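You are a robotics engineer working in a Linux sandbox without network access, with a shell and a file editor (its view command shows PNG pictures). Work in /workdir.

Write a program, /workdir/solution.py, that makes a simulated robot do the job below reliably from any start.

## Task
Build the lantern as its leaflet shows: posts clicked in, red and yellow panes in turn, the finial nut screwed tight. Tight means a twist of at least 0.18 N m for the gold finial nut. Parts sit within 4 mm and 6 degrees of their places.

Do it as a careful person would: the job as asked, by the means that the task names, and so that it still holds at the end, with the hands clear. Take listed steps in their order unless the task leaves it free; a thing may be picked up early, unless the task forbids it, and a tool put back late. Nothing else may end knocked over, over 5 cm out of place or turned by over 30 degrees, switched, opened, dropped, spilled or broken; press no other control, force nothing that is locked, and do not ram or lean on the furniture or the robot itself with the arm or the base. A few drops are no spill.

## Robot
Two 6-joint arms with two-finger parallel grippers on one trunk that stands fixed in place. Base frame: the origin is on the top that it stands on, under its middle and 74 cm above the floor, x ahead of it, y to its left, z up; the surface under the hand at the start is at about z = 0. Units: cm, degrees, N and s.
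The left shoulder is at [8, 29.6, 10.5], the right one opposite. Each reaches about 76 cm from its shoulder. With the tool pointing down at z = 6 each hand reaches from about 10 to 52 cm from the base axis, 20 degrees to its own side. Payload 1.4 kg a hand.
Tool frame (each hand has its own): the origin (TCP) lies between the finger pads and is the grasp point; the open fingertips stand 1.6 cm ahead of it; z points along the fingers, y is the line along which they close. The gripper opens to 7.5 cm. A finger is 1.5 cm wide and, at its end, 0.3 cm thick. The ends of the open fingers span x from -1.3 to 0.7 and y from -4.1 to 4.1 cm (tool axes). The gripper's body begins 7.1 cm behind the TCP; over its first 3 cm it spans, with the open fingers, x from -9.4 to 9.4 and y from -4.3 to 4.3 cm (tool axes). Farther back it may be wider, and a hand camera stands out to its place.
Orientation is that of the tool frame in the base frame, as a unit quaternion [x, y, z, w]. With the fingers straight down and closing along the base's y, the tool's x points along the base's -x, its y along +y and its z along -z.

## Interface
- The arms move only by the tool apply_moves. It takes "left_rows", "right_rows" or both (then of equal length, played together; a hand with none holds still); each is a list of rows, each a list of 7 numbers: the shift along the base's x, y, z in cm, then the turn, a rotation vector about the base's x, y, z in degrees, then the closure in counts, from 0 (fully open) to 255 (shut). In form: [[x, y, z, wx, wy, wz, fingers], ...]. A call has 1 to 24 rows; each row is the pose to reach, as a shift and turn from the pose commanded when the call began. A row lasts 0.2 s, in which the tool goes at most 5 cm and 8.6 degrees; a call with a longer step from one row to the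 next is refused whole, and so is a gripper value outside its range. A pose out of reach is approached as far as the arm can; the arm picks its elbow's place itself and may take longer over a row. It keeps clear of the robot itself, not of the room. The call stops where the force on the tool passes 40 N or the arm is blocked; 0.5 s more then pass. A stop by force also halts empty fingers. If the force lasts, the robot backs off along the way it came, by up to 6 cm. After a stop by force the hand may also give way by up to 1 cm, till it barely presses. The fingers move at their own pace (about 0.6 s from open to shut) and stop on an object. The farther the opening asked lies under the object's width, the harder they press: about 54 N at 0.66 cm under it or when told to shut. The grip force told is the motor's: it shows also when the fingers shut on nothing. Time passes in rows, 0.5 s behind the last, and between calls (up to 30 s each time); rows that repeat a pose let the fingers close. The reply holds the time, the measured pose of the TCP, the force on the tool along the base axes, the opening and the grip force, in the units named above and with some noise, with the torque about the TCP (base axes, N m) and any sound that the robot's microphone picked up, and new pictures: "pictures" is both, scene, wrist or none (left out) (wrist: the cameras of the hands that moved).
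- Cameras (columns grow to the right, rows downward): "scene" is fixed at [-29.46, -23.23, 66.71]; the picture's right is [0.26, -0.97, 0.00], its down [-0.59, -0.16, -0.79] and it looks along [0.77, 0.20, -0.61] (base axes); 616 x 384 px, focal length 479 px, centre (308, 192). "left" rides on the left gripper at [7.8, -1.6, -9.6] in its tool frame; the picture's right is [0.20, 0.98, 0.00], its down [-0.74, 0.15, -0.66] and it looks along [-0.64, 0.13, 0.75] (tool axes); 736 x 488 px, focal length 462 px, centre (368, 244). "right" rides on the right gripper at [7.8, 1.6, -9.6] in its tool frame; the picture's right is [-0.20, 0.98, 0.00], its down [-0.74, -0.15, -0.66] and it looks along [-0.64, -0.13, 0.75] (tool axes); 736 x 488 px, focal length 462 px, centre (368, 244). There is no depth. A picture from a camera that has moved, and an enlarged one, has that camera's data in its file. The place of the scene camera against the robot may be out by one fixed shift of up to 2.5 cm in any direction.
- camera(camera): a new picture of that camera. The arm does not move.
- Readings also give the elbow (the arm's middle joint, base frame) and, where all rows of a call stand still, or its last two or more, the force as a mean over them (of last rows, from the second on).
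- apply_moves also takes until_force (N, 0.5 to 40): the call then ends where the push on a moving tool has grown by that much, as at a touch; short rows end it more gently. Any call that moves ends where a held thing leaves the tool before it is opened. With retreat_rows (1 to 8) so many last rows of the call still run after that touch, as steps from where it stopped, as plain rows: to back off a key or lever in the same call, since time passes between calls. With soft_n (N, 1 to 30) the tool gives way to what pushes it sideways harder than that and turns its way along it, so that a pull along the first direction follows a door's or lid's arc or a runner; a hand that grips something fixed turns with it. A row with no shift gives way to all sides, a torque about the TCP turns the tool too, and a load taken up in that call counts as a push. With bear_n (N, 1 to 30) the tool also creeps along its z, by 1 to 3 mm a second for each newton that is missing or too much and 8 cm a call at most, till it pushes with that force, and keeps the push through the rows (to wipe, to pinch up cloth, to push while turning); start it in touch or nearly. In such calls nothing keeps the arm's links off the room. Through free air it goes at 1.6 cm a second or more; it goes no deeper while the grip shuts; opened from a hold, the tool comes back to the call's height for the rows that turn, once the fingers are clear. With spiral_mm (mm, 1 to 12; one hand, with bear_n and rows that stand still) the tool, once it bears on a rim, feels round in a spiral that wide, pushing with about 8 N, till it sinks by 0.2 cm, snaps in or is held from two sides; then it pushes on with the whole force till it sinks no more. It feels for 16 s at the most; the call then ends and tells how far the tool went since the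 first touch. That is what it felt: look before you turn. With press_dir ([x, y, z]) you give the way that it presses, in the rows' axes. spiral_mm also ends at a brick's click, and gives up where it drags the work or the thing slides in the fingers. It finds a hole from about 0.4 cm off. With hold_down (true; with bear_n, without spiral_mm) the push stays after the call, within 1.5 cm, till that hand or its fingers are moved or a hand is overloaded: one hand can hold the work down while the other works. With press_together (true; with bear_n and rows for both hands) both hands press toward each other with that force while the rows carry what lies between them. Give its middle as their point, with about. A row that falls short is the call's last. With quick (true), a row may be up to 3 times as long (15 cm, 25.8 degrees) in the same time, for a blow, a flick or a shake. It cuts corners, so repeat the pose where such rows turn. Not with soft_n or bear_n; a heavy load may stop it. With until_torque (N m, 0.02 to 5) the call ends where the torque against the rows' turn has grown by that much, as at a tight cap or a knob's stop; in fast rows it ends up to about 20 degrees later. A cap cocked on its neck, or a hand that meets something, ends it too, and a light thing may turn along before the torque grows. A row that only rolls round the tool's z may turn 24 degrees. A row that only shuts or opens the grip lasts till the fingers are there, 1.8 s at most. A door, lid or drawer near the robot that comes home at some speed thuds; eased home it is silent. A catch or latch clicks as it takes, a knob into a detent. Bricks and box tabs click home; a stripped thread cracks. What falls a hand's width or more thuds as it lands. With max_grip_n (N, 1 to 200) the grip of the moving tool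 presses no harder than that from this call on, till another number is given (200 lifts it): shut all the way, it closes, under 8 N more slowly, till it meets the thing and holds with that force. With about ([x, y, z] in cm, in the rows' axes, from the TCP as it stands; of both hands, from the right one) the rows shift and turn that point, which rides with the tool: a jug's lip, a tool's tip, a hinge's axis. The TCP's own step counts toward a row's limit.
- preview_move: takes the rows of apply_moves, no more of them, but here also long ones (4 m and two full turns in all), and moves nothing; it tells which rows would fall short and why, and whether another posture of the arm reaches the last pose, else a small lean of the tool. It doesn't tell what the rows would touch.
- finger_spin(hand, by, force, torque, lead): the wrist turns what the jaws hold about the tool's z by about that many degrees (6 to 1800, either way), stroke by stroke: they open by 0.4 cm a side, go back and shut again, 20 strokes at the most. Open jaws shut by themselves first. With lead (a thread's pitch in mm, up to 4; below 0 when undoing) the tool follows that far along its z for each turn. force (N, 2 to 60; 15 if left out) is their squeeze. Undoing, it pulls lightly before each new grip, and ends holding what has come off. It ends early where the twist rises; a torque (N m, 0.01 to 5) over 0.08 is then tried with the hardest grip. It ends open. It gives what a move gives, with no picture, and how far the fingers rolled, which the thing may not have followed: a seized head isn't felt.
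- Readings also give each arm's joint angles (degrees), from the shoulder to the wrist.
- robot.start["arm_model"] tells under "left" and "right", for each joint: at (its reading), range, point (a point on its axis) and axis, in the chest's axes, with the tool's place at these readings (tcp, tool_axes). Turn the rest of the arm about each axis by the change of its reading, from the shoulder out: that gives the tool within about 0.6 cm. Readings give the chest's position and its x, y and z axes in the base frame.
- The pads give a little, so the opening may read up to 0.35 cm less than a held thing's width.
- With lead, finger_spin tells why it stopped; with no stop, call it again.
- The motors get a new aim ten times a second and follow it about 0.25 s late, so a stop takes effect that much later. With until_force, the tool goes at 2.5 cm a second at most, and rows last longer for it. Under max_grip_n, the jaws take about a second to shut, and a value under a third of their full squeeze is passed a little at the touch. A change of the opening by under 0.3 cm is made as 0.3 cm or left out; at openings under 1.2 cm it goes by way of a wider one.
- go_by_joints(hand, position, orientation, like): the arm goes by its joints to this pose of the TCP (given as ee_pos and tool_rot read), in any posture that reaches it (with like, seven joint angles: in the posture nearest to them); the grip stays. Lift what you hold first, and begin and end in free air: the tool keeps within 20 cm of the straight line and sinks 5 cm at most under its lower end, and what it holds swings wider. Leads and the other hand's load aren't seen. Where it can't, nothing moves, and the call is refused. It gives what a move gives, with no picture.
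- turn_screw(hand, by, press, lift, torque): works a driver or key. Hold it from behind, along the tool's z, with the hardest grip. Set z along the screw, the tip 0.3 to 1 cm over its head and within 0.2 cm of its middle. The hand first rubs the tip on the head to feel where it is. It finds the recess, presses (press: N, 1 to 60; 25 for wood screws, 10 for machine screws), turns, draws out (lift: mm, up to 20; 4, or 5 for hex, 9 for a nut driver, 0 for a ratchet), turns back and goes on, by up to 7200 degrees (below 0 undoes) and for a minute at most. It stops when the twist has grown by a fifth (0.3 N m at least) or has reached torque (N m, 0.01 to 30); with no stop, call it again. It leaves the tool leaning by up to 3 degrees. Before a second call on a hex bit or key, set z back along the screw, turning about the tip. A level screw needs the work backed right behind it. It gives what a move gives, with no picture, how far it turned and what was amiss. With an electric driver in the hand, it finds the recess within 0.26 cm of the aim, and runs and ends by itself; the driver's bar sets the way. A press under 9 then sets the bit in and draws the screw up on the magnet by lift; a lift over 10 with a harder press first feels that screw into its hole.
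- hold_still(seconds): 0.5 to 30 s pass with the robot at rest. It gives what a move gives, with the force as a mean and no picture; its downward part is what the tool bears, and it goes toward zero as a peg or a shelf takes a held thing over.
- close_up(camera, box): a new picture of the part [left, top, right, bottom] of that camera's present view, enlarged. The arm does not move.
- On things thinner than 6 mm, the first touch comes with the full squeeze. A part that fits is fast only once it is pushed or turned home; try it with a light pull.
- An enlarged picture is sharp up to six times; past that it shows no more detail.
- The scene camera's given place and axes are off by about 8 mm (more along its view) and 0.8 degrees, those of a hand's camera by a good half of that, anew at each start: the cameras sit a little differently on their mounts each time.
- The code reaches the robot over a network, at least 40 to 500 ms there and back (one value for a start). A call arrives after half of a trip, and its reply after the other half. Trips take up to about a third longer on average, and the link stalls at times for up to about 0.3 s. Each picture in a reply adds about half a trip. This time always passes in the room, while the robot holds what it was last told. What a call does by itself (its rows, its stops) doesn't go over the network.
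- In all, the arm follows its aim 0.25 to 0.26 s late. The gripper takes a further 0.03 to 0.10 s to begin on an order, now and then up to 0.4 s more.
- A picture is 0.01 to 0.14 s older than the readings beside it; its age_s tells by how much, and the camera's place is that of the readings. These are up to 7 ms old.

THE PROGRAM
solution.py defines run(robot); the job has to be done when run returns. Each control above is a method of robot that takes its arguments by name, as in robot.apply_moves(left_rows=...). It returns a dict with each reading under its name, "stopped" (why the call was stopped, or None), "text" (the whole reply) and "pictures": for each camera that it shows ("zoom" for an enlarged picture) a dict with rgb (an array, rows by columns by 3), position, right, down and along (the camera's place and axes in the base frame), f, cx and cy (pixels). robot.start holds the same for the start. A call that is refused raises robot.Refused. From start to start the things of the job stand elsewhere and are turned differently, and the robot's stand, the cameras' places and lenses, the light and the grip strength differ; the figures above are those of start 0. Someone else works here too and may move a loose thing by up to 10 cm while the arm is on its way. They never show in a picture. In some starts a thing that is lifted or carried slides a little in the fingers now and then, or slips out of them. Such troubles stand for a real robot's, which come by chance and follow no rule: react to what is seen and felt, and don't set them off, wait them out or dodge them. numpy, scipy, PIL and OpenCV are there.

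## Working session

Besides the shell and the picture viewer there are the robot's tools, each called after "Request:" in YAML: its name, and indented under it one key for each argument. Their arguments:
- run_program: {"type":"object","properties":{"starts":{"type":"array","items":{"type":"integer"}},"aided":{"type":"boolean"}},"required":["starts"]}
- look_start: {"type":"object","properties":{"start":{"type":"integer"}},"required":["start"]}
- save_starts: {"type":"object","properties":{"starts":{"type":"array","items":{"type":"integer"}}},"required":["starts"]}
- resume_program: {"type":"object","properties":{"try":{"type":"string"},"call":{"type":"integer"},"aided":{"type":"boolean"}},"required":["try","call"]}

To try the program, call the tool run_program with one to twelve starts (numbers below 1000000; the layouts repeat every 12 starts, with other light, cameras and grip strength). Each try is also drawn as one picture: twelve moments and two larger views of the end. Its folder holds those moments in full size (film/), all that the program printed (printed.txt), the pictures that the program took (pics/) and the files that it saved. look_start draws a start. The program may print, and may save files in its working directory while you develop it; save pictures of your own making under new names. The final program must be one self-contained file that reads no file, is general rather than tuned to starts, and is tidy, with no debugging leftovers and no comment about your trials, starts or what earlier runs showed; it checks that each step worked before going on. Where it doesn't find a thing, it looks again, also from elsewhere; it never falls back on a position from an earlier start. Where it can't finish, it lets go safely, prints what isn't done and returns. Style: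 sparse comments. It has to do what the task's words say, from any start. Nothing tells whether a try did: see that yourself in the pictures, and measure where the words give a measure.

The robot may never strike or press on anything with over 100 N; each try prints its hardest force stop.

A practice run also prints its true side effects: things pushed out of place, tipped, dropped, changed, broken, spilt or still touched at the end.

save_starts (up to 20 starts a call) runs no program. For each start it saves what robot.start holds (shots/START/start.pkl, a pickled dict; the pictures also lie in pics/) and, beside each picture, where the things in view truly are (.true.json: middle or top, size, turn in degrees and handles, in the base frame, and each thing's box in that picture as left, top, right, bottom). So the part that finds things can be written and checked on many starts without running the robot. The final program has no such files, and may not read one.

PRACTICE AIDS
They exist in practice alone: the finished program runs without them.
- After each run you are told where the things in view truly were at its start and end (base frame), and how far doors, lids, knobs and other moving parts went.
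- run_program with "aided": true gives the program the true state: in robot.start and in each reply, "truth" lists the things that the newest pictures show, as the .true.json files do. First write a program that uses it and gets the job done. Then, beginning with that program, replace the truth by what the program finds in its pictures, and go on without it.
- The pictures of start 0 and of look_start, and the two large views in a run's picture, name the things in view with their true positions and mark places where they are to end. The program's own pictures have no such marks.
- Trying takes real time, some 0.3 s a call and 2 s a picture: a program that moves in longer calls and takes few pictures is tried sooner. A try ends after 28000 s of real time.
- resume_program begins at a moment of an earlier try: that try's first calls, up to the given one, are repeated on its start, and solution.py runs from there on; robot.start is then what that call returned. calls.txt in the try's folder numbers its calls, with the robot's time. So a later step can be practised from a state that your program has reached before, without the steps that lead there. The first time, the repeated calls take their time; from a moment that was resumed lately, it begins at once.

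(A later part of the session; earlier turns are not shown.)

```bash
cd /workdir; cat src/g_job.py src/h_run.py
```

```text
# ----------------------------------------------------------------- handling

# Points that the watching hand should see, from the mouth of each seat.
SIGHTS = {"post": [(0, 0, 0.2), (0, 0, 0.9), (0, 0, 2), (0, 0, 5)], "ring": [(0, 0, -6), (0, 0, -0.5), (0, 0, 0.5), (0, 0, 2)],
          "red": [(x, 0, z) for x in (-2.2, 2.2) for z in (0.3, 1, 4, 8)], "nut": [(0, 0, z) for z in (-0.4, 0.5, 1.5, 3)],
          "roof": [(0, 0, -7), *lathe([(1.5, 10)], 6), *lathe([(-11, 10)], 3)]}
SIGHTS["yellow"] = SIGHTS["red"]
IN_GRIP_PUSH, THUMB_PUSH, TWIST, PITCH = 26, 40, 0.3, 0.125
ASIDE = 0.17 * np.array([(0, 0), (1, 0), (-1, 0), (0, 1), (0, -1), (1, 1), (-1, -1), (1, -1), (-1, 1)])


def in_grip(part):
    """What is known of a part's pose in the fingers: it can slide and swing between them."""
    A = np.kron(np.eye(2), part.T[:3, :3])
    cov = np.linalg.inv(A.T @ spread([0.2, 0.04, 0.2], [0.7, 0.5, 0.7]) @ A)
    about, pinch = part.T[1, :3], inv(part.T)[:3, 3]
    sway = rad(3) * np.r_[np.cross(pinch, about), about]
    cov[5, 5] += rad(4) ** 2 * (part.kind == "roof")
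    return part.T.copy(), np.linalg.inv(cov + np.outer(sway, sway))


def trace_slide(fit, part):
    """Fits anew a part that has slid or swung far in the fingers."""
    start, tried = fit.free[part][0], []
    for T in (pose(R=ry(sway)) @ start @ pose((0, 0, slide)) for sway in (0, -9, 9, -18, 18) for slide in (0, -0.8, 0.8, 1.6)):
        part.T = T
        share, length = Fit([(view, [part]) for view, _ in fit.looks], {part: in_grip(part)}, fit.things).refine((0.5, 0.25)).support()
        tried.append((share * length / (length + 8), part.T))
    part.T = max(tried, key=lambda trial: trial[0])[1]
    fit.free[part] = in_grip(part)
    fit.refine((0.5, 0.25, 0.15))


class Job:
    def __init__(self, robot):
        self.robot, self.room = robot, Room(robot)
        self.survey, self.base, self.steps, self.plan = Survey(self.room), None, [], None

    def fix(self, arms, anchor, cm, loose=None, glance=False):
        """Looks with these hands and refines their poses, the anchor's and those of the parts on it or in a hand."""
        family = self.room.family(anchor)
        held = [arm.held for arm in arms if arm.held]
        free = {arm.hand: (arm.hand.T.copy(), spread(0.4 * cm, 0.6 * cm)) for arm in arms}
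        free.update({part: in_grip(part) for part in held})
        free.update({part: (part.rest, spread(0.3, 4) if part is loose else spread(0.1, 1)) for part in family if part.parent})
        free[anchor] = resting(anchor, 0.4 * cm, 12 * cm) if anchor.kind in ("nut", "post") else resting(anchor, 0.15, 0.6)
        around = np.concatenate([extent([t]) + d for t in family + held for d in (-1.5, 1.5)])
        fit = Fit([(arm.look(around), family + held) for arm in arms], free, self.room.in_sight())
        before = {node: node.T for node in free}
        keep(self, fit)  #D
        coarse = Fit([(view, family) for view, _ in fit.looks], free, fit.things)
        fit.best_of(lambda: fit.refine([c for c in (1.2, 0.8, 0.5) if c <= cm] + [0.25, 0.15]),
                    lambda: coarse.rough(1.5 * cm) and fit.refine())
        for part in held:
            if fit.support([part])[0] < 0.6 and not glance:
                report(self, fit, "before slid")  #D
                trace_slide(fit, part)
        report(self, fit, ("glance " if glance else "fix ") + anchor.kind)  #D
        share, length = fit.support(family)
        wrong = any(s < 0.45 and n > 25 for s, n in (fit.support(family, view) for view, _ in fit.looks))
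        if glance or wrong or share < 0.55 or length < 15:
            for node, T in before.items():
                node.T = T
            if wrong or not glance:
                raise Trouble(f"the {anchor.kind} is not seen where it was")
        for arm in arms:
            arm.trust()
        return fit

    def glance(self, arm, anchor):
        """A check on the way that the anchor is still there."""
        return lambda: arm.sees(arm.hand.T, extent([anchor])).any() and self.fix([arm], anchor, 1.2, glance=True)

    def vantage(self, arm, work, q, points):
        """Rates postures q of the other arm for watching the points while this arm goes through the postures work."""
        other = self.room.other(arm)
        T, gap = other.true(q)[0], other.clearance(q, 7.5, beside=[*work, arm.q])
        eye = (T @ other.camera.T)[:, :3, 3]
        shut, wide = other.sees(T, points), other.sees(T, points, True)
        shown = np.where((wide.sum(1) > shut.sum(1))[:, None], wide, shut)
        sight = points + unit(eye[:, None] - points)[:, None] * np.arange(1, 22, 0.4)[:, None, None]
        B, r = arm.balls(work[-1:], cargo=False)
        coarse = sight[:, ::2]
        shown &= (cdist(coarse.reshape(-1, 3), B[0]) > r + 0.2).all(1).reshape(coarse.shape[:3]).all(1)
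        for thing in self.room.things:
            if arm.hand not in thing.chain() and norm(thing.place - points[0]) < 30:
                shown &= (gap_to(thing, sight) > 0.1).all(1) | (gap_to(thing, points) < 0)
        way, across = unit(points.mean(0) - eye), arm.true(work[-1])[0][:3, 1]
        score = (8 * shown.mean(1) + 4 * np.minimum(np.abs(way @ across), 0.8) - norm(points.mean(0) - eye, axis=1) / 20
                 - 2 * np.abs(way[:, 2] + 0.55) + np.minimum(gap, 3.5) / 2 + np.minimum(other.lowest(q), 16) / 5
                 - 2 * np.maximum(np.abs(q[:, 0]) - 1, 0))
        return score - (gap < 2) * (14 - 3 * gap), gap > 1.8

    def watch(self, arm, anchor, points, poses):
        """Sets the other hand where its camera sees the points while this one works at the poses, if there is a way."""
        other, work = self.room.other(arm), arm.solve(np.array(poses))[0]
        q = other.lookouts(points.mean(0))
        q = np.r_[other.q[None], q[np.argsort(-other.clearance(q, 7.5, beside=work[-1:]))[:200]]]
        score, safe = self.vantage(arm, work, q, points)
        for scatter in (0.2, 0.15, 0.1):
            more = np.repeat(q[np.argsort(-score)[:15]], 10, 0) + other.random.normal(0, scatter, (150, 6))
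            more = np.clip(more, *EASY)
            q, score, safe = (np.concatenate(x) for x in zip((q, score, safe), (more, *self.vantage(arm, work, more, points))))
        order = np.argsort(-score)
        T = other.true(q[order[safe[order]]])[0]
        print("  watch", len(T), score.max().round(1), (T[:1] @ other.camera.T)[:, :3, 3].round(), deg(q[order[0]]).round())  #D
        there = other.travel_to_one(T, self.glance(other, anchor))
        if there and other.sees(other.hand.T, points, True).sum() > other.sees(other.hand.T, points).sum():
            other.jaws(7.5)
        return there

    def spares(self, planner, many=False):
        kind = planner.part.kind
        if kind in ("ring", "roof", "nut"):
            return planner.table_seats(many)
        free = [seat for seat in self.room.seats if seat.takes(planner.part)]
        slots = [seat.twin() for seat in free if seat.holder is self.base and many and kind != "post"]
        flat = planner.table_seats(many) if planner.part.axis[2] < 0.5 else []
        return slots + flat + [seat for seat in free if seat.holder is not self.base]

    def choose(self, seat):
        """The part to take for this seat, and the plan for its next move."""
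        built = [s.part for s in self.steps]
        parts = [part for part in self.room.of(seat.kind) if part not in built]
        planners = [Planner(self.room, part) for part in [part for part in parts if part.parent is self.base] or parts]
        plans = [planner.direct(seat) for planner in planners]
        for many in (False, True):
            for k, planner in enumerate(planners if max((plan.score for plan in plans), default=0) < 2 else []):
                plan = planner.detour(seat, self.spares(planner, many))
                if plan and plan.score - 3 > plans[k].score:
                    plans[k] = plan._replace(score=plan.score - 3)
        if max((plan.score for plan in plans), default=-np.inf) == -np.inf:
            raise Trouble(f"no way to grasp the {seat.kind} and bring it in")
        k = np.argmax([plan.score for plan in plans])
        return planners[k].part, plans[k]

    def onward(self, arm, seats):
        """A new plan for the part that is already in the hand: into one of these seats, a spare one, or onto the table."""
        planner = Planner(self.room, arm.held)
        for seats in (seats, self.spares(planner), self.spares(planner, True), planner.table_seats(True, (30, 60, 90))):
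            plans = [planner.as_held(arm, self.plan.hold, s) for s in seats if not s.part]
            if plans and max(plan.score for plan in plans) > -np.inf:
                return max(plans, key=lambda plan: plan.score)
        raise Trouble(f"no place to bring the {arm.held.kind} to")

    def approach(self, part, plan):
        """Brings the open hand before the part, whose frame is first turned into the like one that the plan means."""
        arm, anchor, spin = plan.arm, part.chain()[-1], inv(part.world()) @ plan.pick @ inv(plan.grasp)
        part.T, part.rest = part.T @ spin, part.rest @ spin
        self.park(self.room.other(arm))
        arm.jaws(plan.hold.opening)
        arm.travel(backed(plan.pick, 5), self.glance(arm, anchor))
        self.fix([arm], anchor, 1.2)
        if arm.solve(np.array([backed(part.world() @ plan.grasp, cm) for cm in (0, 1.5)]))[1].min() < 1:
            raise Trouble(f"the {part.kind} lies otherwise than planned")

    def grasp(self, part, plan):
        arm, hold, goal = plan.arm, plan.hold, lambda d=(0, 0, 0): shifted(part.world() @ plan.grasp, d)
        self.approach(part, plan)
        try:
            if not arm.slide(backed(goal(), 1.5)):
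                raise Trouble(f"the hand was stopped near the {part.kind}")
            arm.settle(backed(goal(), 1.5), 0.15, 1)
            seen = self.fix([arm], part.chain()[-1], 0.5).support([part])[0]
            arm.settle(goal(0.5 * hold.low * UP), 0.1, 3)
            if hold.low:
                self.touch(arm, goal)
            arm.jaws(0, max_grip_n=hold.grip)
            show(arm, "closed")  #D
            if not max(hold.width - 0.5, 0.15) < arm.width < hold.width + 0.4:
                if seen < 0.4:
                    self.room.lose(part)
                raise Trouble(f"the fingers did not get the {part.kind}")
        except Trouble:
            self.withdraw(plan)
            raise

    def take(self, part, plan):
        arm = plan.arm
        self.grasp(part, plan)
        self.room.unseat(part)
        part.attach(arm.hand)
        part.T[1, 3] -= apply(part.T, (0, 0, plan.hold.height))[1]
        arm.held, arm.span = part, arm.width
        arm.nudge((0, 0, 3), 0.7)

    def withdraw(self, plan):
        plan.arm.jaws(plan.hold.opening)
        plan.arm.slide(backed(plan.arm.hand.T, 5))

    def aim(self, part, plan):
        """A function that gives the tool's pose with the part at a shift from its seat."""
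        seat = plan.seat
        now = inv(seat.node.world()) @ plan.place @ part.T
        wanted = min(seat.poses, key=lambda T: apart(T, now)[1])
        if seat.holder and TURNS[part.kind] > 6:
            wanted = wanted @ pose(R=rz(heading((inv(wanted) @ now)[:3, 0])))
        return lambda d=(0, 0, 0): shifted(seat.node.world() @ wanted @ inv(part.T), d)

    def sight(self, arm, holder, cm):
        """Both hands look at the held part and at where it is to go."""
        fit = self.fix([arm, self.room.other(arm)], holder, cm)
        if fit.support([arm.held])[0] < 0.4:
            raise Trouble(f"the {arm.held.kind} is not seen well in the fingers")

    def hover(self, plan, goal, aside=(0, 0)):
        """Brings the part just over the mouth of its seat, or a little aside of it; gives the goal so shifted."""
        arm, over = plan.arm, plan.seat.shifts()[-1]
        for _ in range(4):
            arm.settle(goal(over), 0.1, 2)
            before = arm.hand.place - goal(over)[:3, 3]
            self.sight(arm, plan.seat.holder, 0.5)
            print("  miss", np.round(apart(arm.hand.T, goal(over)), 2), true_of(self, arm.held), true_of(self, plan.seat.holder))  #D
            if norm(arm.hand.place - goal(over)[:3, 3] - before) < 0.25 and apart(arm.hand.T, goal(over))[1] < 2:
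                break
        aside = rz(heading(arm.hand.place - self.room.other(arm).camera.place))[:, :2] @ aside
        arm.steady(goal(over + aside))
        return lambda d=(0, 0, 0): goal(aside + d)

    def lower(self, arm, goal, z, step=0.4, **options):
        """Lowers the part to z over its seat; tells whether it followed."""
        lag, force = arm.lag(), arm.force[2]
        ran = arm.nudge(goal((0, 0, z))[:3, 3] - arm.hand.place, step, **options)
        show(arm, f"lower {z:.1f} at {(arm.hand.T - goal())[:3, 3].round(2)}")  #D
        return ran and (arm.lag() - lag < 0.3 or arm.force[2] - force < 4)

    def seek(self, arm, goal):
        """Feels round for the rod with a part that hangs on it, for as long as the part sinks; tells whether it is down."""
        heights = [np.inf, (arm.hand.T - goal())[2, 3]]
        while 0.5 < heights[-1] < heights[-2] - 0.5:
            arm.play([arm.command] * 2, bear_n=10, spiral_mm=4, press_dir=[0, 0, -1])
            show(arm, f"seek at {(arm.hand.T - goal())[:3, 3].round(2)}")  #D
            arm.command = arm.reading.copy()
            heights.append((arm.hand.T - goal())[2, 3])
        return heights[-1] < 0.5

    def enter(self, plan, goal):
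        """Lowers the part into its seat. After a miss it aims aside, first along the watching camera's sight."""
        arm, seat = plan.arm, plan.seat
        arm.clicked = False
        for aside in ASIDE * (1.7 if seat.kind == "roof" else 1):
            aimed = self.hover(plan, goal, aside)
            if self.lower(arm, aimed, max(seat.mouth - 0.8, 0), 0.3):
                self.lower(arm, aimed, -0.05, 0.5, until_force=18)
            if (arm.hand.T - goal())[2, 3] < 0.5 or seat.kind == "roof" and self.seek(arm, goal):
                return aimed()
            arm.slide(goal(seat.shifts()[-1]), 0.5)
        raise Trouble(f"the {seat.kind} does not go in")

    def press(self, arm, T, most):
        """Presses straight down over the pose T till a click is heard, and eases off."""
        for _ in range(16):
            if arm.clicked or arm.force[2] > most or arm.hand.place[2] < T[2, 3] - 0.5:
                break
            arm.settle(pose((*T[:2, 3], arm.hand.place[2] - 0.3), T[:3, :3]), 0, 1)
            show(arm, f"press at {(arm.hand.T - T)[:3, 3].round(2)} {apart(arm.hand.T, T)[1]:.1f}")  #D
            if arm.reply["stopped"]:
                break
        arm.slide(arm.hand.T, 0.5)

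    def thumb(self, arm, post):
        """Presses a post home with the shut fingertips."""
        back = arm.hand.T
        tip = apply(pose(R=back[:3, :3]), [(-0.4, 0, 1.4), (0.65, 0, 1.4)])
        goal = lambda z: pose(apply(post.world(), (0, 0, 9 + z)) - tip[np.argmin(tip[:, 2])], back[:3, :3])
        arm.jaws(0, max_grip_n=200)
        arm.slide(goal(1.2))
        arm.settle(goal(0.6), 0.08)
        arm.clicked = False
        self.press(arm, goal(0), THUMB_PUSH)
        arm.slide(goal(1.2), 0.5)
        arm.slide(back)

    def let_go(self, plan, T, loose=False):
        """Notes that the part is now in its seat, at T."""
        part, plan.arm.held = plan.arm.held, None
        part.parent, part.T, plan.seat.part, plan.seat.loose = None, T, part, loose
        part.attach(plan.seat.holder)
        part.rest = part.T.copy()

    def confirm(self, plan):
        """Sees that the part sits in its seat."""
        seat, part = plan.seat, plan.seat.part
        fit = self.fix([plan.arm, self.room.other(plan.arm)], seat.holder, 0.8, loose=part)
        middle = (0, 0, BULK[part.kind][-1][3] / 2)
        cm, degrees = norm(apply(part.T, middle) - apply(part.rest, middle)), angle(part.axis, UP)
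        if part.kind == "roof":
            degrees = 2 * apart(part.T, part.rest)[1]
        print("  confirm", part.kind, np.round(fit.support([part]), 2), round(cm, 2), round(degrees, 1), true_of(self, part))  #D
        if fit.support([part])[0] < 0.45 or cm > 0.6 or degrees > 8:
            if fit.support([part])[0] < 0.6:
                self.room.lose(part)
            seat.part, part.rest = None, part.T.copy()
            raise Trouble(f"the {part.kind} does not sit right")

    def set_down(self, part, plan):
        arm, seat, goal = plan.arm, plan.seat, self.aim(part, plan)
        self.park(self.room.other(arm))
        arm.travel(goal(seat.shifts()[0]))
        arm.slide(goal(seat.shifts()[-1]))
        self.lower(arm, goal, -0.15, 0.3)
        self.let_go(plan, goal() @ part.T if seat.settled is None else seat.node.world() @ seat.settled)
        self.withdraw(plan)

    def put(self, part, plan):
        arm, seat, goal = plan.arm, plan.seat, self.aim(part, plan)
        if not seat.holder:
            return self.set_down(part, plan)
        points = apply(seat.node.world(), np.array(SIGHTS[part.kind]) + (0, 0, seat.mouth))
        poses = [backed(goal(), 5), *(move @ goal() for move in seat.moves()), goal((0, 0, seat.mouth))]
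        self.park(self.room.other(arm))
        arm.travel(goal(seat.shifts()[0]), self.glance(arm, seat.holder))
        if not self.watch(arm, seat.holder, points, poses):
            arm.park()
            self.watch(arm, seat.holder, points, poses)
            arm.travel(goal(seat.shifts()[0]))
        self.sight(arm, seat.holder, 1.2)
        clicks = part.kind == "post" and seat.holder is self.base
        try:
            for d in seat.shifts()[:-1]:
                arm.settle(goal(d), 0.2, 2)
            if part.kind == "nut":
                return self.thread(plan, goal)
            home = self.enter(plan, goal)
            if clicks:
                self.press(arm, home, IN_GRIP_PUSH)
        except Trouble:
            if arm.held:
                for d in seat.shifts()[::-1]:
                    arm.slide(goal(d), 0.8)
            raise
        self.let_go(plan, goal() @ part.T, clicks and not arm.clicked)
        self.withdraw(plan)
        self.confirm(plan)

    def touch(self, arm, goal):
        """Lowers the tool toward the goal till it bears on something; gives its pose there."""
        lag, height = arm.lag(), lambda: (arm.hand.T - goal())[2, 3]
        for _ in range(14):
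            arm.settle(goal((0, 0, height() - 0.15)), 0, 1)
            show(arm, f"touch {(arm.hand.T - goal())[:3, 3].round(2)}")  #D
            if arm.lag() - lag > 0.3 or height() < -0.2:
                break
        return goal((0, 0, height()))

    def stroke_ends(self, arm, T, centre):
        """How far the hand can turn from the pose T about the rod, clockwise and back."""
        q, room = arm.solve(orbit(T, centre, np.arange(-130, 131, 5)))
        ok = (room > 5) & (np.abs(q[:, 4]) < 1.2) & (arm.clearance(q, 4.6, False, self.room.family(self.base)) > 0.5)
        on, back = (5 * np.argmin(np.r_[side, False]) for side in (ok[25::-1], ok[27:]))
        on = min(on, max(65, 130 - back))
        return -on, min(back, 130 - on)

    def thread(self, plan, goal):
        """Starts the nut on the rod, and tries with a light pull whether it has caught."""
        arm, nut = plan.arm, plan.arm.held
        for aside in ASIDE:
            aimed = self.hover(plan, goal, aside)
            arm.nudge((0, 0, 0.4))
            free, T = arm.lag(), self.touch(arm, aimed)
            centre = (T @ nut.T)[:3, 3]
            end, start = self.stroke_ends(arm, T, centre)
            end = max(end, -FIRST_TURN)
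            arm.swing(shifted(T, -0.2 * UP), centre, end, until_torque=TWIST)
            show(arm, f"first turn {end} {start} free {free:.2f}")  #D
            arm.slide(shifted(orbit(T, centre, end), 0.5 * UP))
            show(arm, "pull")  #D
            peek(self, "pulled")  #D
            caught = arm.lag() < free - 0.17
            arm.slide(orbit(T, centre, end))
            if caught:
                self.let_go(plan, orbit(T, centre, end) @ nut.T, True)
                return self.screw(plan, T)
            arm.swing(T, centre, min(start, 30))
            arm.slide(shifted(arm.hand.T, 0.8 * UP))
            arm.swing(shifted(T, 0.8 * UP), centre, 0)
        raise Trouble("the nut does not catch on the thread")

    def tighten(self, arm, T, centre, end, friction):
        """Turns the nut on in small steps; tells whether its twist, less the joints' friction, came up to TWIST."""
        for degrees in np.arange(arm.turned(T) - 2, end - 5, -2)[:12]:
            arm.play([arm.to_read(orbit(T, centre, degrees))] * 2)
            show(arm, f"tighten {degrees:.0f} {friction:.2f}")  #D
            if arm.torque[2] - friction > TWIST:
                print(f"The nut's twist is {arm.torque[2] - friction:.2f} N m.")
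                return True
        return False

    def screw(self, plan, T):
        """Screws the nut tight in strokes from the tool pose T. It bears down a little, so that the base does not turn along."""
        arm, seat, nut = plan.arm, plan.seat, plan.seat.part
        centre, top, turned, friction, tight = nut.place, nut.T[2, 3], 0, [0.1], False
        other, level = self.room.other(arm), T
        arm.jaws(plan.hold.opening)
        try:
            other.travel_to_one(other.parking()[None])
            end, start = self.stroke_ends(arm, T, centre)
            print("  strokes", end, start, centre)  #D
            while not tight:
                if turned > 9 * 360 or start - end < 40:
                    raise Trouble("the nut does not come tight")
                nut.T[2, 3] = nut.rest[2, 3] = max(top - turned / 360 * PITCH, NUT_SEAT)
                level = shifted(T, (max(nut.T[2, 3], min(top, NUT_SEAT + 0.35)) - top) * UP)
                arm.swing(level, centre, start)
                arm.settle(orbit(level, centre, start), 0.1, 1)
                arm.jaws(0, max_grip_n=plan.hold.grip)
                if not 2.1 < arm.width < 3.1:
                    raise Trouble("the nut is not between the fingers")
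                bearing = shifted(level, -0.3 * UP)
                ran = arm.swing(bearing, centre, end, until_torque=0.22)
                show(arm, f"turn {start - arm.turned(T):.0f} {turned:.0f}")  #D
                if ran and arm.torque[2] < np.median(friction) + 0.15:
                    friction.append(arm.torque[2])
                else:
                    tight = self.tighten(arm, bearing, centre, end, np.median(friction))
                    peek(self, "tightened")  #D
                turned += max(start - arm.turned(T), 20)
                arm.jaws(plan.hold.opening)
        finally:
            arm.jaws(plan.hold.opening)
            arm.swing(level, centre, 0)
            self.withdraw(plan)
        nut.T[2, 3] = nut.rest[2, 3] = NUT_SEAT
        seat.loose = False
        self.confirm(plan)

    def secure(self, seat):
        """Comes back to a post that has not clicked, or to a nut that is not tight."""
        part = seat.part
        self.plan = plan = Planner(self.room, part).in_place(seat)
        if plan.score == -np.inf:
            raise Trouble(f"no way to get at the {part.kind}")
        if part.kind == "nut":
            self.grasp(part, plan)
            return self.screw(plan, plan.arm.hand.T)
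        self.approach(part, plan)
        for _ in range(2):
            self.thumb(plan.arm, part)
            seat.loose = not plan.arm.clicked
            self.confirm(plan)
            if not seat.loose:
                return
        print("A post was pressed hard, but no click was heard.")
        seat.loose = False

    def park(self, *arms):
        """Parks these arms; if one finds no way, the other arm makes room first."""
        for arm in arms:
            try:
                arm.park()
            except Trouble:
                self.room.other(arm).park()
                arm.park()

    def open_seats(self):
        return [seat for seat in self.steps if not seat.part or seat.loose]

    def advance(self, seat):
        """One move toward filling this seat."""
        part = self.plan and self.plan.arm.held
        if part:
            self.plan = self.onward(self.plan.arm, [seat] if self.plan.hold.final and part.kind == seat.kind else [])
        elif seat.part:
            return self.secure(seat)
        else:
            part, self.plan = self.choose(seat)
            tell_plan(self, seat)  #D
            self.take(part, self.plan)
        self.put(part, self.plan)

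    def build(self):
        """Goes through the leaflet. After a setback, and at the end, it looks everything over."""
        self.base = self.base or self.survey.begin()
        self.steps = self.steps or lantern_seats(self.base, self.room.arms)
        self.room.seats += [s for s in self.steps if s not in self.room.seats]
        moves, unsure = Counter(), False
        while unsure or self.open_seats():
            seat = next(iter(self.open_seats()), None)
            moves[seat] += 1
            if moves[seat] > 14:
                raise Trouble("too many setbacks")
            try:
                if unsure:
                    self.park(*self.room.arms)
                    self.survey.review()
                    unsure = False
                else:
                    checkpoint(self)  #D
                    self.room.whim = 0.4 * max(moves[seat] - 3, 0)
                    self.advance(seat)
                    unsure = not self.open_seats()
            except (Trouble, ValueError, self.robot.Refused) as trouble:
                traceback.print_exc() if not isinstance(trouble, Trouble) else 0  #D
                print("Setback:", trouble)
                unsure = True

    def leave(self):
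        """Sets down what a hand still holds, and takes the hands clear."""
        for _ in range(3):
            try:
                if self.plan and self.plan.arm.held:
                    self.plan = self.onward(self.plan.arm, [])
                    self.put(self.plan.arm.held, self.plan)
                return self.park(*self.room.arms)
            except (Trouble, ValueError, self.robot.Refused) as trouble:
                print("Setback:", trouble)


def run(robot):
    job = Job(robot)
    try:
        job.build()
    except (Trouble, ValueError, robot.Refused) as trouble:
        print("Giving up:", trouble)
    job.leave()
    left = [seat.kind for seat in job.open_seats()] if job.steps else ["the whole lantern"]
    print("Not done: " + ", ".join(left) if left else "The lantern is built.")
```

```bash
cd /workdir; cat src/f_survey.py src/e_find.py; cat w/x6.py
```

```text
PRINT = {"red": ("red", 7.05), "yellow": ("gold", 7.75)}
WORKTOP = np.array([p for p in spots(np.arange(2, 64, 4), np.arange(-46, 27, 4), 2) if p[0] > 16 or abs(p[1]) < 20])


class Survey:
    """Finds the things on the table with the hands' cameras, from high above them."""

    def __init__(self, room):
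        self.room, self.shots, self.shown, self.calibrated = room, [], {}, False

    def lookouts(self, arm):
        """Poses and postures with the hand clear above everything."""
        q = rad(arm.random.uniform((-100, -45, 55, 45, -50, -110), (100, 30, 140, 83, 50, 110), (14000, 6)))
        T = arm.true(q)[0]
        q = q[(T[:, 2, 3] > 16.5) & (T[:, 2, 3] < 32) & (T[:, 2, 2] < -0.6) & (T[:, 0, 3] > 0)]
        q = q[(arm.lowest(q) > 15.5) & (arm.clearance(q) > 1.6)]
        return arm.true(q)[0], q

    def shoot(self, arm, T, score):
        arm.travel_to_one(T[np.argsort(-score)])
        self.shots.append(Shot(arm.robot.camera(camera=arm.name)["pictures"][arm.name], arm))
        return self.shots[-1]

    def sweep(self):
        """New shots that cover the whole worktop, each time from other places."""
        self.shots, need = [], np.ones(len(WORKTOP))
        for arm in self.room.arms:
            def covered(T):
                sight = (T @ arm.camera.T)[..., None, :3, 3] - WORKTOP
                return arm.sees(T, WORKTOP) * ramp(norm(sight, axis=-1), 75, 35) * ramp(unit(sight)[..., 2], 0.25, 0.7)

            T, _ = self.lookouts(arm)
            side = ramp((WORKTOP[:, 1] + 8) * np.sign(arm.root[1]), -30, 5) + 0.2
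            for _ in range(4 if len(T) else 0):
                self.shoot(arm, T, covered(T) @ (need * side))
                need *= 1 - 0.8 * covered(arm.hand.T)
            arm.park()
        print("  sweep", len(T), np.percentile(need, (50, 80, 95)).round(2))  #D

    def stock(self, rack):
        """The parts that stand in a rack; of the panes, the three least red ones are yellow."""
        seats, redness = rack_seats(rack), []
        for seat in seats:
            face = apply(seat.node.world(), spots(np.linspace(-2, 2, 5), [0], (6, 7, 8, 8.7)))
            red, gold = (sum(shot.colours(name, face)[0].sum() for shot in self.shots) for name in ("red", "gold"))
            redness.append((red + 1) / (red + gold + 2))
        return [Node("yellow" if seat.kind == "red" and share < np.median(redness) else seat.kind, seat.node.T, rack)
                for seat, share in zip(seats, redness)]

    def match(self, thing, parts):
        """Fits a thing and the parts on it to the nearest shots; tells how well these show it, from 0 to 1."""
        middle, slack = apply(thing.T, [(0, 0, 1.5)]), 1 if self.calibrated else 7
        shots = [s for s in self.shots if s.shows(*s.project(middle))[0]]
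        shots = sorted(shots, key=lambda s: norm(s.camera.place - middle))[:5]
        self.shown = {}
        if not shots:
            return np.nan
        targets = [thing, *parts]
        free = {s.camera: (s.camera.T.copy(), spread(0.15 * slack, 0.35 * slack)) for s in shots}
        free.update({part: (part.T, spread(0.1, 1)) for part in parts})
        fit = Fit([(s, targets) for s in shots], {**free, thing: resting(thing, 1.5, 15)},
                  targets + [t for t in self.room.things if t not in targets])
        if not self.calibrated or BULK[thing.kind][0][0] > 5:
            fit.rough(2 if self.calibrated else 4)
        share, length = fit.refine((1.2, 0.8, 0.5, 0.25)).support()
        for node, (T, _) in free.items():
            node.T = T
        self.shown = {part: fit.support([part])[0] for part in parts if fit.support([part])[1] > 25}
        return share * length / (length + 8)

    def reversed(self, thing):
        """Whether a fallen pane has its print where its plain foot should be."""
        if thing.kind not in PRINT:
            return False
        colour, z = PRINT[thing.kind]
        patch = spots(np.linspace(-0.4, 0.4, 5), [0], np.linspace(-0.3, 0.3, 5))
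        foot, top = (np.sum([shot.colours(colour, apply(thing.T, patch + h * UP)) for shot in self.shots], (0, 2)) for h in (9.1 - z, z))
        print("  print", foot, top)  #D
        return foot[0] * top[1] < top[0] * foot[1]

    def search_seats(self, part):
        """Looks for a lost part in the empty seats."""
        room = self.room
        for seat in room.seats:
            if seat.takes(part) and seat.holder in room.things:
                twin, before = Node(part.kind, seat.node.T, seat.holder), seat.holder.T
                self.match(seat.holder, [t for t in room.things if t.parent is seat.holder] + [twin])
                seat.holder.T = before
                print("  seat", part.kind, seat.node.place, self.shown.get(twin))  #D
                if self.shown.get(twin, 0) > 0.65:
                    room.lost.remove(part)
                    room.things.append(twin)
                    seat.part, seat.loose = twin, seat.holder.kind == "base" and part.kind in ("post", "nut")
                    return True
        return False

    def search(self, thing):
        """Looks for a lost thing in the present shots."""
        room, old = self.room, thing.T
        parts = [t for t in room.lost if t.parent is thing]
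        fresh = "rack" in thing.kind and not any(seat.holder is thing for seat in room.seats)
        allowed = np.min([norm(GROUND[..., :2] - arm.root[:2], axis=2) for arm in room.arms], 0) < 62
        for other in room.things + room.fixed:
            if other.parent is None:
                allowed &= gap_to(other, GROUND + (0, 0, 0.5)) > 0
        pattern = PATTERNS["roofed" if any(t.kind == "roof" for t in parts) else thing.kind]
        best = (0.55, None, None)
        for score, T in scan(self.shots, pattern, allowed):
            tried = []  #D
            for P in pattern.poses[:1] if fresh or not self.calibrated else pattern.poses:
                thing.T = T @ P
                load = self.stock(thing) if fresh else parts
                support = self.match(thing, load) - apart(thing.T, old)[1] / 6000 - 0.1 * self.reversed(thing)
                tried.append(support)  #D
                if support > best[0]:
                    best = (support, thing.T, load)
            print("  scan", thing.kind, round(score, 2), T[:2, 3], np.sort(tried)[::-1][:3].round(2))  #D
            if best[0] > 0.75:
                break
        _, T, load = best
        thing.T = old if T is None else T
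        if T is None:
            return False
        room.lost = [t for t in room.lost if t is not thing and t not in load]
        room.things += [thing, *load]
        if fresh:
            for seat, part in zip(rack_seats(thing), load):
                seat.part = part
                room.seats.append(seat)
        if self.calibrated:
            room.widen([thing])
        return True

    def find(self):
        """Searches for all that is lost, and looks again from elsewhere while something still is."""
        room = self.room
        for again in range(4):
            if again and room.lost:
                self.sweep()
            for thing in sorted((t for t in room.lost if t.parent is None), key=lambda t: -BULK[t.kind][0][1]):
                if not self.search(thing):
                    self.search_seats(thing)
        if any(t.kind == "base" for t in room.lost):
            raise Trouble("the base is nowhere to be seen")

    def review(self):
        """Checks that everything is where it was, and finds what is not."""
        room = self.room
        self.sweep()
        for thing in [t for t in room.things if t.parent is None]:
            family, old = room.family(thing), thing.T
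            support = self.match(thing, [t for t in family if t is not thing])
            print("  review", thing.kind, round(support, 2), np.round(apart(old, thing.T), 1), np.round(list(self.shown.values()), 1))  #D
            if support < 0.65:
                thing.T = old
                room.things = [t for t in room.things if t not in family]
                room.lost += family
            else:
                for part in [part for part, share in self.shown.items() if share < 0.3]:
                    room.lose(part)
        self.find()

    def fit_mounts(self):
        """Finds how each camera sits on its hand, from the outline of the open fingers."""
        for arm in self.room.arms:
            view = View(arm.robot.start["pictures"][arm.name], arm.camera)
            fit = Fit([(view, arm.fingers)], {arm.camera: (arm.mount, spread(0.45, 0.45))}, [arm.hand, *arm.fingers])
            fit.rough(1.4).refine((0.6, 0.4, 0.2, 0.1))
            print("mount", arm.name, np.round(fit.support(), 2))  #D

    def sightings(self, arm, base):
        """Postures of the arm, each with the hand's pose against the base as its camera saw it."""
        been, seen = [arm.q], []
        T, q = arm.viewpoints(base.place + (0, 0, 3), (22, 36), n=6000)
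        T, q = (x[arm.lowest(q) > 15.5] for x in (T, q))
        while len(seen) < 4 and len(been) - len(seen) < 3:
            shot = self.shoot(arm, T, norm(q[:, None] - np.array(been), axis=2).min(1))
            been.append(arm.q)
            fit = Fit([(shot, [base])], {shot.camera: (shot.camera.T.copy(), spread(1, 3))}, [base])
            share, length = fit.rough(4).refine((1.2, 0.8, 0.5, 0.25, 0.15)).support()
            print("  sighting", arm.name, round(share, 2), round(length))  #D
            if share > 0.7 and length > 150:
                seen.append((arm, arm.q, inv(base.T) @ shot.camera.T @ inv(arm.camera.T)))
        arm.park()
        return seen

    def calibrate(self, base):
        """Finds the joints' zero errors from sightings of the base; tells whether these agreed."""
        arms = self.room.arms
        seen = [s for arm in arms for s in self.sightings(arm, base)]
        if len(seen) < 8:
            return False

        def misses(x):
            T, out = pose((x[0], x[1], 0), rz(x[2])), [x[3:] / np.tile(np.repeat([rad(1.5), 0.1, rad(0.4)], (6, 3, 3)), 2)]
            for arm, q, relative in seen:
                y = x[3:].reshape(2, 12)[arms.index(arm)]
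                model = forward(arm.root, q + y[:6])[0] @ pose(y[6:9], expm(y[9:]))
                out.append(twist_of(inv(model) @ T @ relative) / np.repeat([0.1, rad(0.2)], 3))
            return np.concatenate(out)

        found = least_squares(misses, np.r_[base.place[:2], heading(base.T[:3, 0]), np.zeros(24)], x_scale="jac")
        print("calib", np.round(np.sqrt(np.mean(found.fun[24:] ** 2)), 2), (found.x[:2] - base.place[:2]).round(2))  #D
        if np.sqrt(np.mean(found.fun[24:] ** 2)) > 2:
            return False
        base.T = pose((*found.x[:2], 0), rz(found.x[2]))
        for arm, y in zip(arms, found.x[3:].reshape(2, 12)):
            arm.zero, arm.tool = y[:6], pose(y[6:9], expm(y[9:]))
            arm.put(arm.q)
        for shot in self.shots:
            shot.camera.T = shot.arm.true(shot.q)[0] @ shot.arm.camera.T
        return True

    def begin(self):
        """Gets to know the arms and the kit, and gives the base."""
        room, base = self.room, Node("base", np.eye(4))
        self.fit_mounts()
        for arm in room.arms:
            arm.rise()
        for _ in range(4):
            room.things, room.lost = [], [base]
            self.sweep()
            self.find()
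            if self.calibrate(base):
                break
        else:
            raise Trouble("the sightings of the base do not agree")
        self.calibrated = True
        room.lost = [Node(kind, np.eye(4)) for kind in ("pane rack", "post rack", "roof", "ring", "nut")]
        keep_survey(self)  #D
        self.find()
        if room.lost:
            raise Trouble(f"the {room.lost[0].kind} is nowhere to be seen")
        room.widen([base])
        room.floor = 0
        return base


# --------------------------------------------------------------- searching

TABLE_TONE = np.array([3.03, 0.16, 0.2])
CELL = 0.5
GROUND = np.stack(np.meshgrid(np.arange(-8, 74, CELL), np.arange(-58, 46, CELL), [0.], indexing="ij"), -1)[:, :, 0]
LYING = {"nut": pose((-1.75, 0, 1.36), ry(99)), "post": pose((-4.5, 0, 0.675), ry(90)),
         **dict.fromkeys(("red", "yellow"), pose((-4.55, 0, 0.2), ry(90) @ rz(90)))}


def ramp(v, a, b):
    return np.clip((v - a) / (b - a), 0, 1)


class Shot(View):
    """A picture kept for searching, with the arms masked out and its pixels sorted by colour."""

    def __init__(self, picture, arm):
        self.arm, self.q = arm, arm.q
        super().__init__(picture, Node(None, arm.camera.world()))
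        for other in arm.room.arms:
            P, r = other.balls(other.q[None])
            uv, C = self.project(P[0])
            for at, depth, radius in zip(uv, C[:, 2], r + (0.25 if other is arm else 1.5)):
                if depth > radius + 1 and np.abs(at).max() < 5000:
                    cv2.circle(self.open, tuple(at.astype(int).tolist()), int(self.f * radius / depth), 0, -1)
        table, some = TABLE_TONE, self.tone[::4, ::4][self.open[::4, ::4] > 0]
        for wide in (2, 1.5, 1):
            near = (np.abs(some - table) < wide * np.array([0.15, 0.05, 0.05])).all(1)
            table = np.median(some[near], 0) if near.sum() > 400 else table
        b, r, y = np.moveaxis(self.tone - table.astype(np.float32), -1, 0)
        gold = ramp(y, 0.17, 0.33) * ramp(r - y, 0.5, 0.25)
        self.colour = {"gold": gold, "red": ramp(r, 0.42, 0.62) * (1 - gold),
                       "wood": ramp(r, 0.06, 0.15) * ramp(r, 0.75, 0.55) * ramp(b, -0.12, -0.25) * ramp(y, 0.25, 0.1),
                       "white": ramp(b - 1.5 * y - r, 0.14, 0.3) * ramp(b, -0.2, -0.05)}
        self.colour["pane"] = gold + self.colour["red"]

    def colours(self, name, X):
        """How much the points have this colour, and whether they are in the picture."""
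        uv, C = self.project(X)
        shown = self.shows(uv, C)
        return sample(self.colour[name], uv) * shown, shown


def spots(xs, ys, zs):
    return np.array([(x, y, z) for x in xs for y in ys for z in np.atleast_1d(zs)], float)


def border(x, y, z):
    return np.r_[spots(np.linspace(-x, x, 5), (-y, y), z), spots((-x, x), np.linspace(-y, y, 5), z)]


def hexagon(r, z):
    corners = lathe([(z, r)], 6)
    return np.concatenate([corners + s * (np.roll(corners, 1, 0) - corners) for s in (0, 1 / 3, 2 / 3)])


def roof_stencil(z):
    return [("red", np.r_[lathe([(z + 1.5, 7.8)], 6) @ rz(6).T, lathe([(z + 1.5, 7.8)], 6) @ rz(-6).T,
                          lathe([(z + 1.5, 6.5), (z + 1.5, 4)], 6) @ rz(30).T], True),
            ("gold", lathe([(z + 3.6, 1.2)], 6), True), ("red", hexagon(10.6, z + 1.5), False)]


def lying_pane(colour):
    return Pattern([(colour, spots((-3.8, -1.5, 1.5, 3.8), (-1.9, 1.9), 0.4), True), (colour, border(5.5, 3.5, 0.4), False)],
                   range(0, 180, 8), [T @ LYING["red"] for T in TWOFOLD])


# A stencil lists points that have, or have not, a colour. It is tried at each heading; a match stands for one of the poses.
Pattern = namedtuple("Pattern", "stencil headings poses")
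AS_IS, TWOFOLD, SIXFOLD = (list(pose(R=rz(np.arange(n) * 360 / n))) for n in (1, 2, 6))
PATTERNS = {
    "base": Pattern([("wood", np.r_[hexagon(8, DECK), hexagon(4.5, DECK)], True), ("wood", hexagon(11.3, 1.3), False)],
                    range(0, 60, 6), SIXFOLD),
    "roofed": Pattern(roof_stencil(ROOF_SEAT), range(0, 60, 6), SIXFOLD),
    "roof": Pattern(roof_stencil(0), range(0, 60, 6), AS_IS),
    "post rack": Pattern([("white", border(5.2, 8.7, 2), True), ("white", border(7.3, 10.8, 2), False),
                          ("wood", spots((-3.5, 3.5), (-7, 0, 7), (4, 7)), True)], range(0, 180, 5), TWOFOLD),
    "pane rack": Pattern([("white", border(7.3, 8.8, 2), True), ("white", border(9.3, 10.8, 2), False),
                          ("pane", spots((-6, -2.6, 2.6, 6), (-7.5, 0, 7.5), (4, 8)), True)], range(0, 180, 5), TWOFOLD),
    "ring": Pattern([("white", lathe([(4.4, 1.25)], 8), True), ("white", lathe([(4.4, 3.2), (0, 3.6)], 12), False)], [0], AS_IS),
    "nut": Pattern([("gold", lathe([(1.5, 0.6)], 6), True), ("pane", lathe([(1.5, 3), (1.5, 4)], 12), False),
                    ("white", lathe([(0, 3)], 12), False)], [0], AS_IS + [pose(R=rz(a)) @ LYING["nut"] for a in range(0, 360, 30)]),
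    "post": Pattern([("wood", spots(np.linspace(-3.8, 3.8, 7), [0], 0.7), True), ("wood", border(5.6, 1.8, 0.7), False)],
                    range(0, 180, 6), [T @ LYING["post"] for T in TWOFOLD]),
    "red": lying_pane("red"), "yellow": lying_pane("gold")}


def scan(shots, pattern, allowed, n=5):
    """The best few matches of a stencil on the table: score, and pose."""
    layers, best, yaw = {}, np.zeros(GROUND.shape[:2]), np.zeros(GROUND.shape[:2])
    for colour, z in {(colour, z) for colour, P, _ in pattern.stencil for z in P[:, 2]}:
        value, shown = np.sum([shot.colours(colour, GROUND + (0, 0, z)) for shot in shots], 0)
        layers[colour, z] = np.pad(cv2.GaussianBlur((value / (shown + 0.2)).astype(np.float32), (0, 0), 0.7), 40)
    w, h = best.shape
    for a in pattern.headings:
        score = np.ones_like(best)
        for colour, P, wanted in pattern.stencil:
            cells = np.round(P @ rz(a).T / CELL).astype(int) + 40
            mean = sum(layers[colour, z][i:i + w, j:j + h] for (i, j, _), z in zip(cells, P[:, 2])) / len(P)
            score *= 0.03 + mean if wanted else (1 - mean) ** 2
        yaw[score > best] = a
        best = np.maximum(best, score)
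    best, found = best * allowed, []
    while len(found) < n and best.max() > max([0.25 * s for s, _ in found], default=0):
        at = np.unravel_index(np.argmax(best), best.shape)
        found.append((best[at], pose(GROUND[at], rz(yaw[at]))))
        best[norm(GROUND - GROUND[at], axis=2) < 3] = 0
    return found


def resting(node, cm, degrees):
    """The expected pose of a thing that can shift and turn on the table."""
    A = np.kron(np.eye(2), node.T[:3, :3])
    return node.T.copy(), A.T @ spread([cm, cm, 0.03], [0.1, 0.1, degrees]) @ A
class Done(BaseException): pass
_run=run
import builtins
def print(*a,**k):
    if 'offline' not in vars(TAP[0]):
        with open('log.txt','a') as f: builtins.print(*a,file=f)
    if str(a[0]).startswith(('Setback','Giving','Not done','The lantern','cpu','  PRESS','A post')): builtins.print(*[str(x)[:160] for x in a[:4]],'[%d]'%TAP[0].n)
_pe=traceback.print_exc
traceback.print_exc=lambda **k:print('Setback-TB',traceback.format_exc()[-1500:])
def run(robot):
    robot=Tap(robot)
    try:
        if 'STATE' in globals():
            job=loads(zlib.decompress(base64.b64decode(STATE)),robot);robot.n=STATE_N
            fresh=globals().get('upgrade');fresh and fresh(job)
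            job.build()
        else: _run(robot)
    except Done: pass
    except Exception: traceback.print_exc()
    print('cpu',round(time.process_time()),'calls',robot.n,'pics',robot.pics,'t',robot.last['time'])
def peek(job,tag): pass
def nut_hook(*a): pass
```

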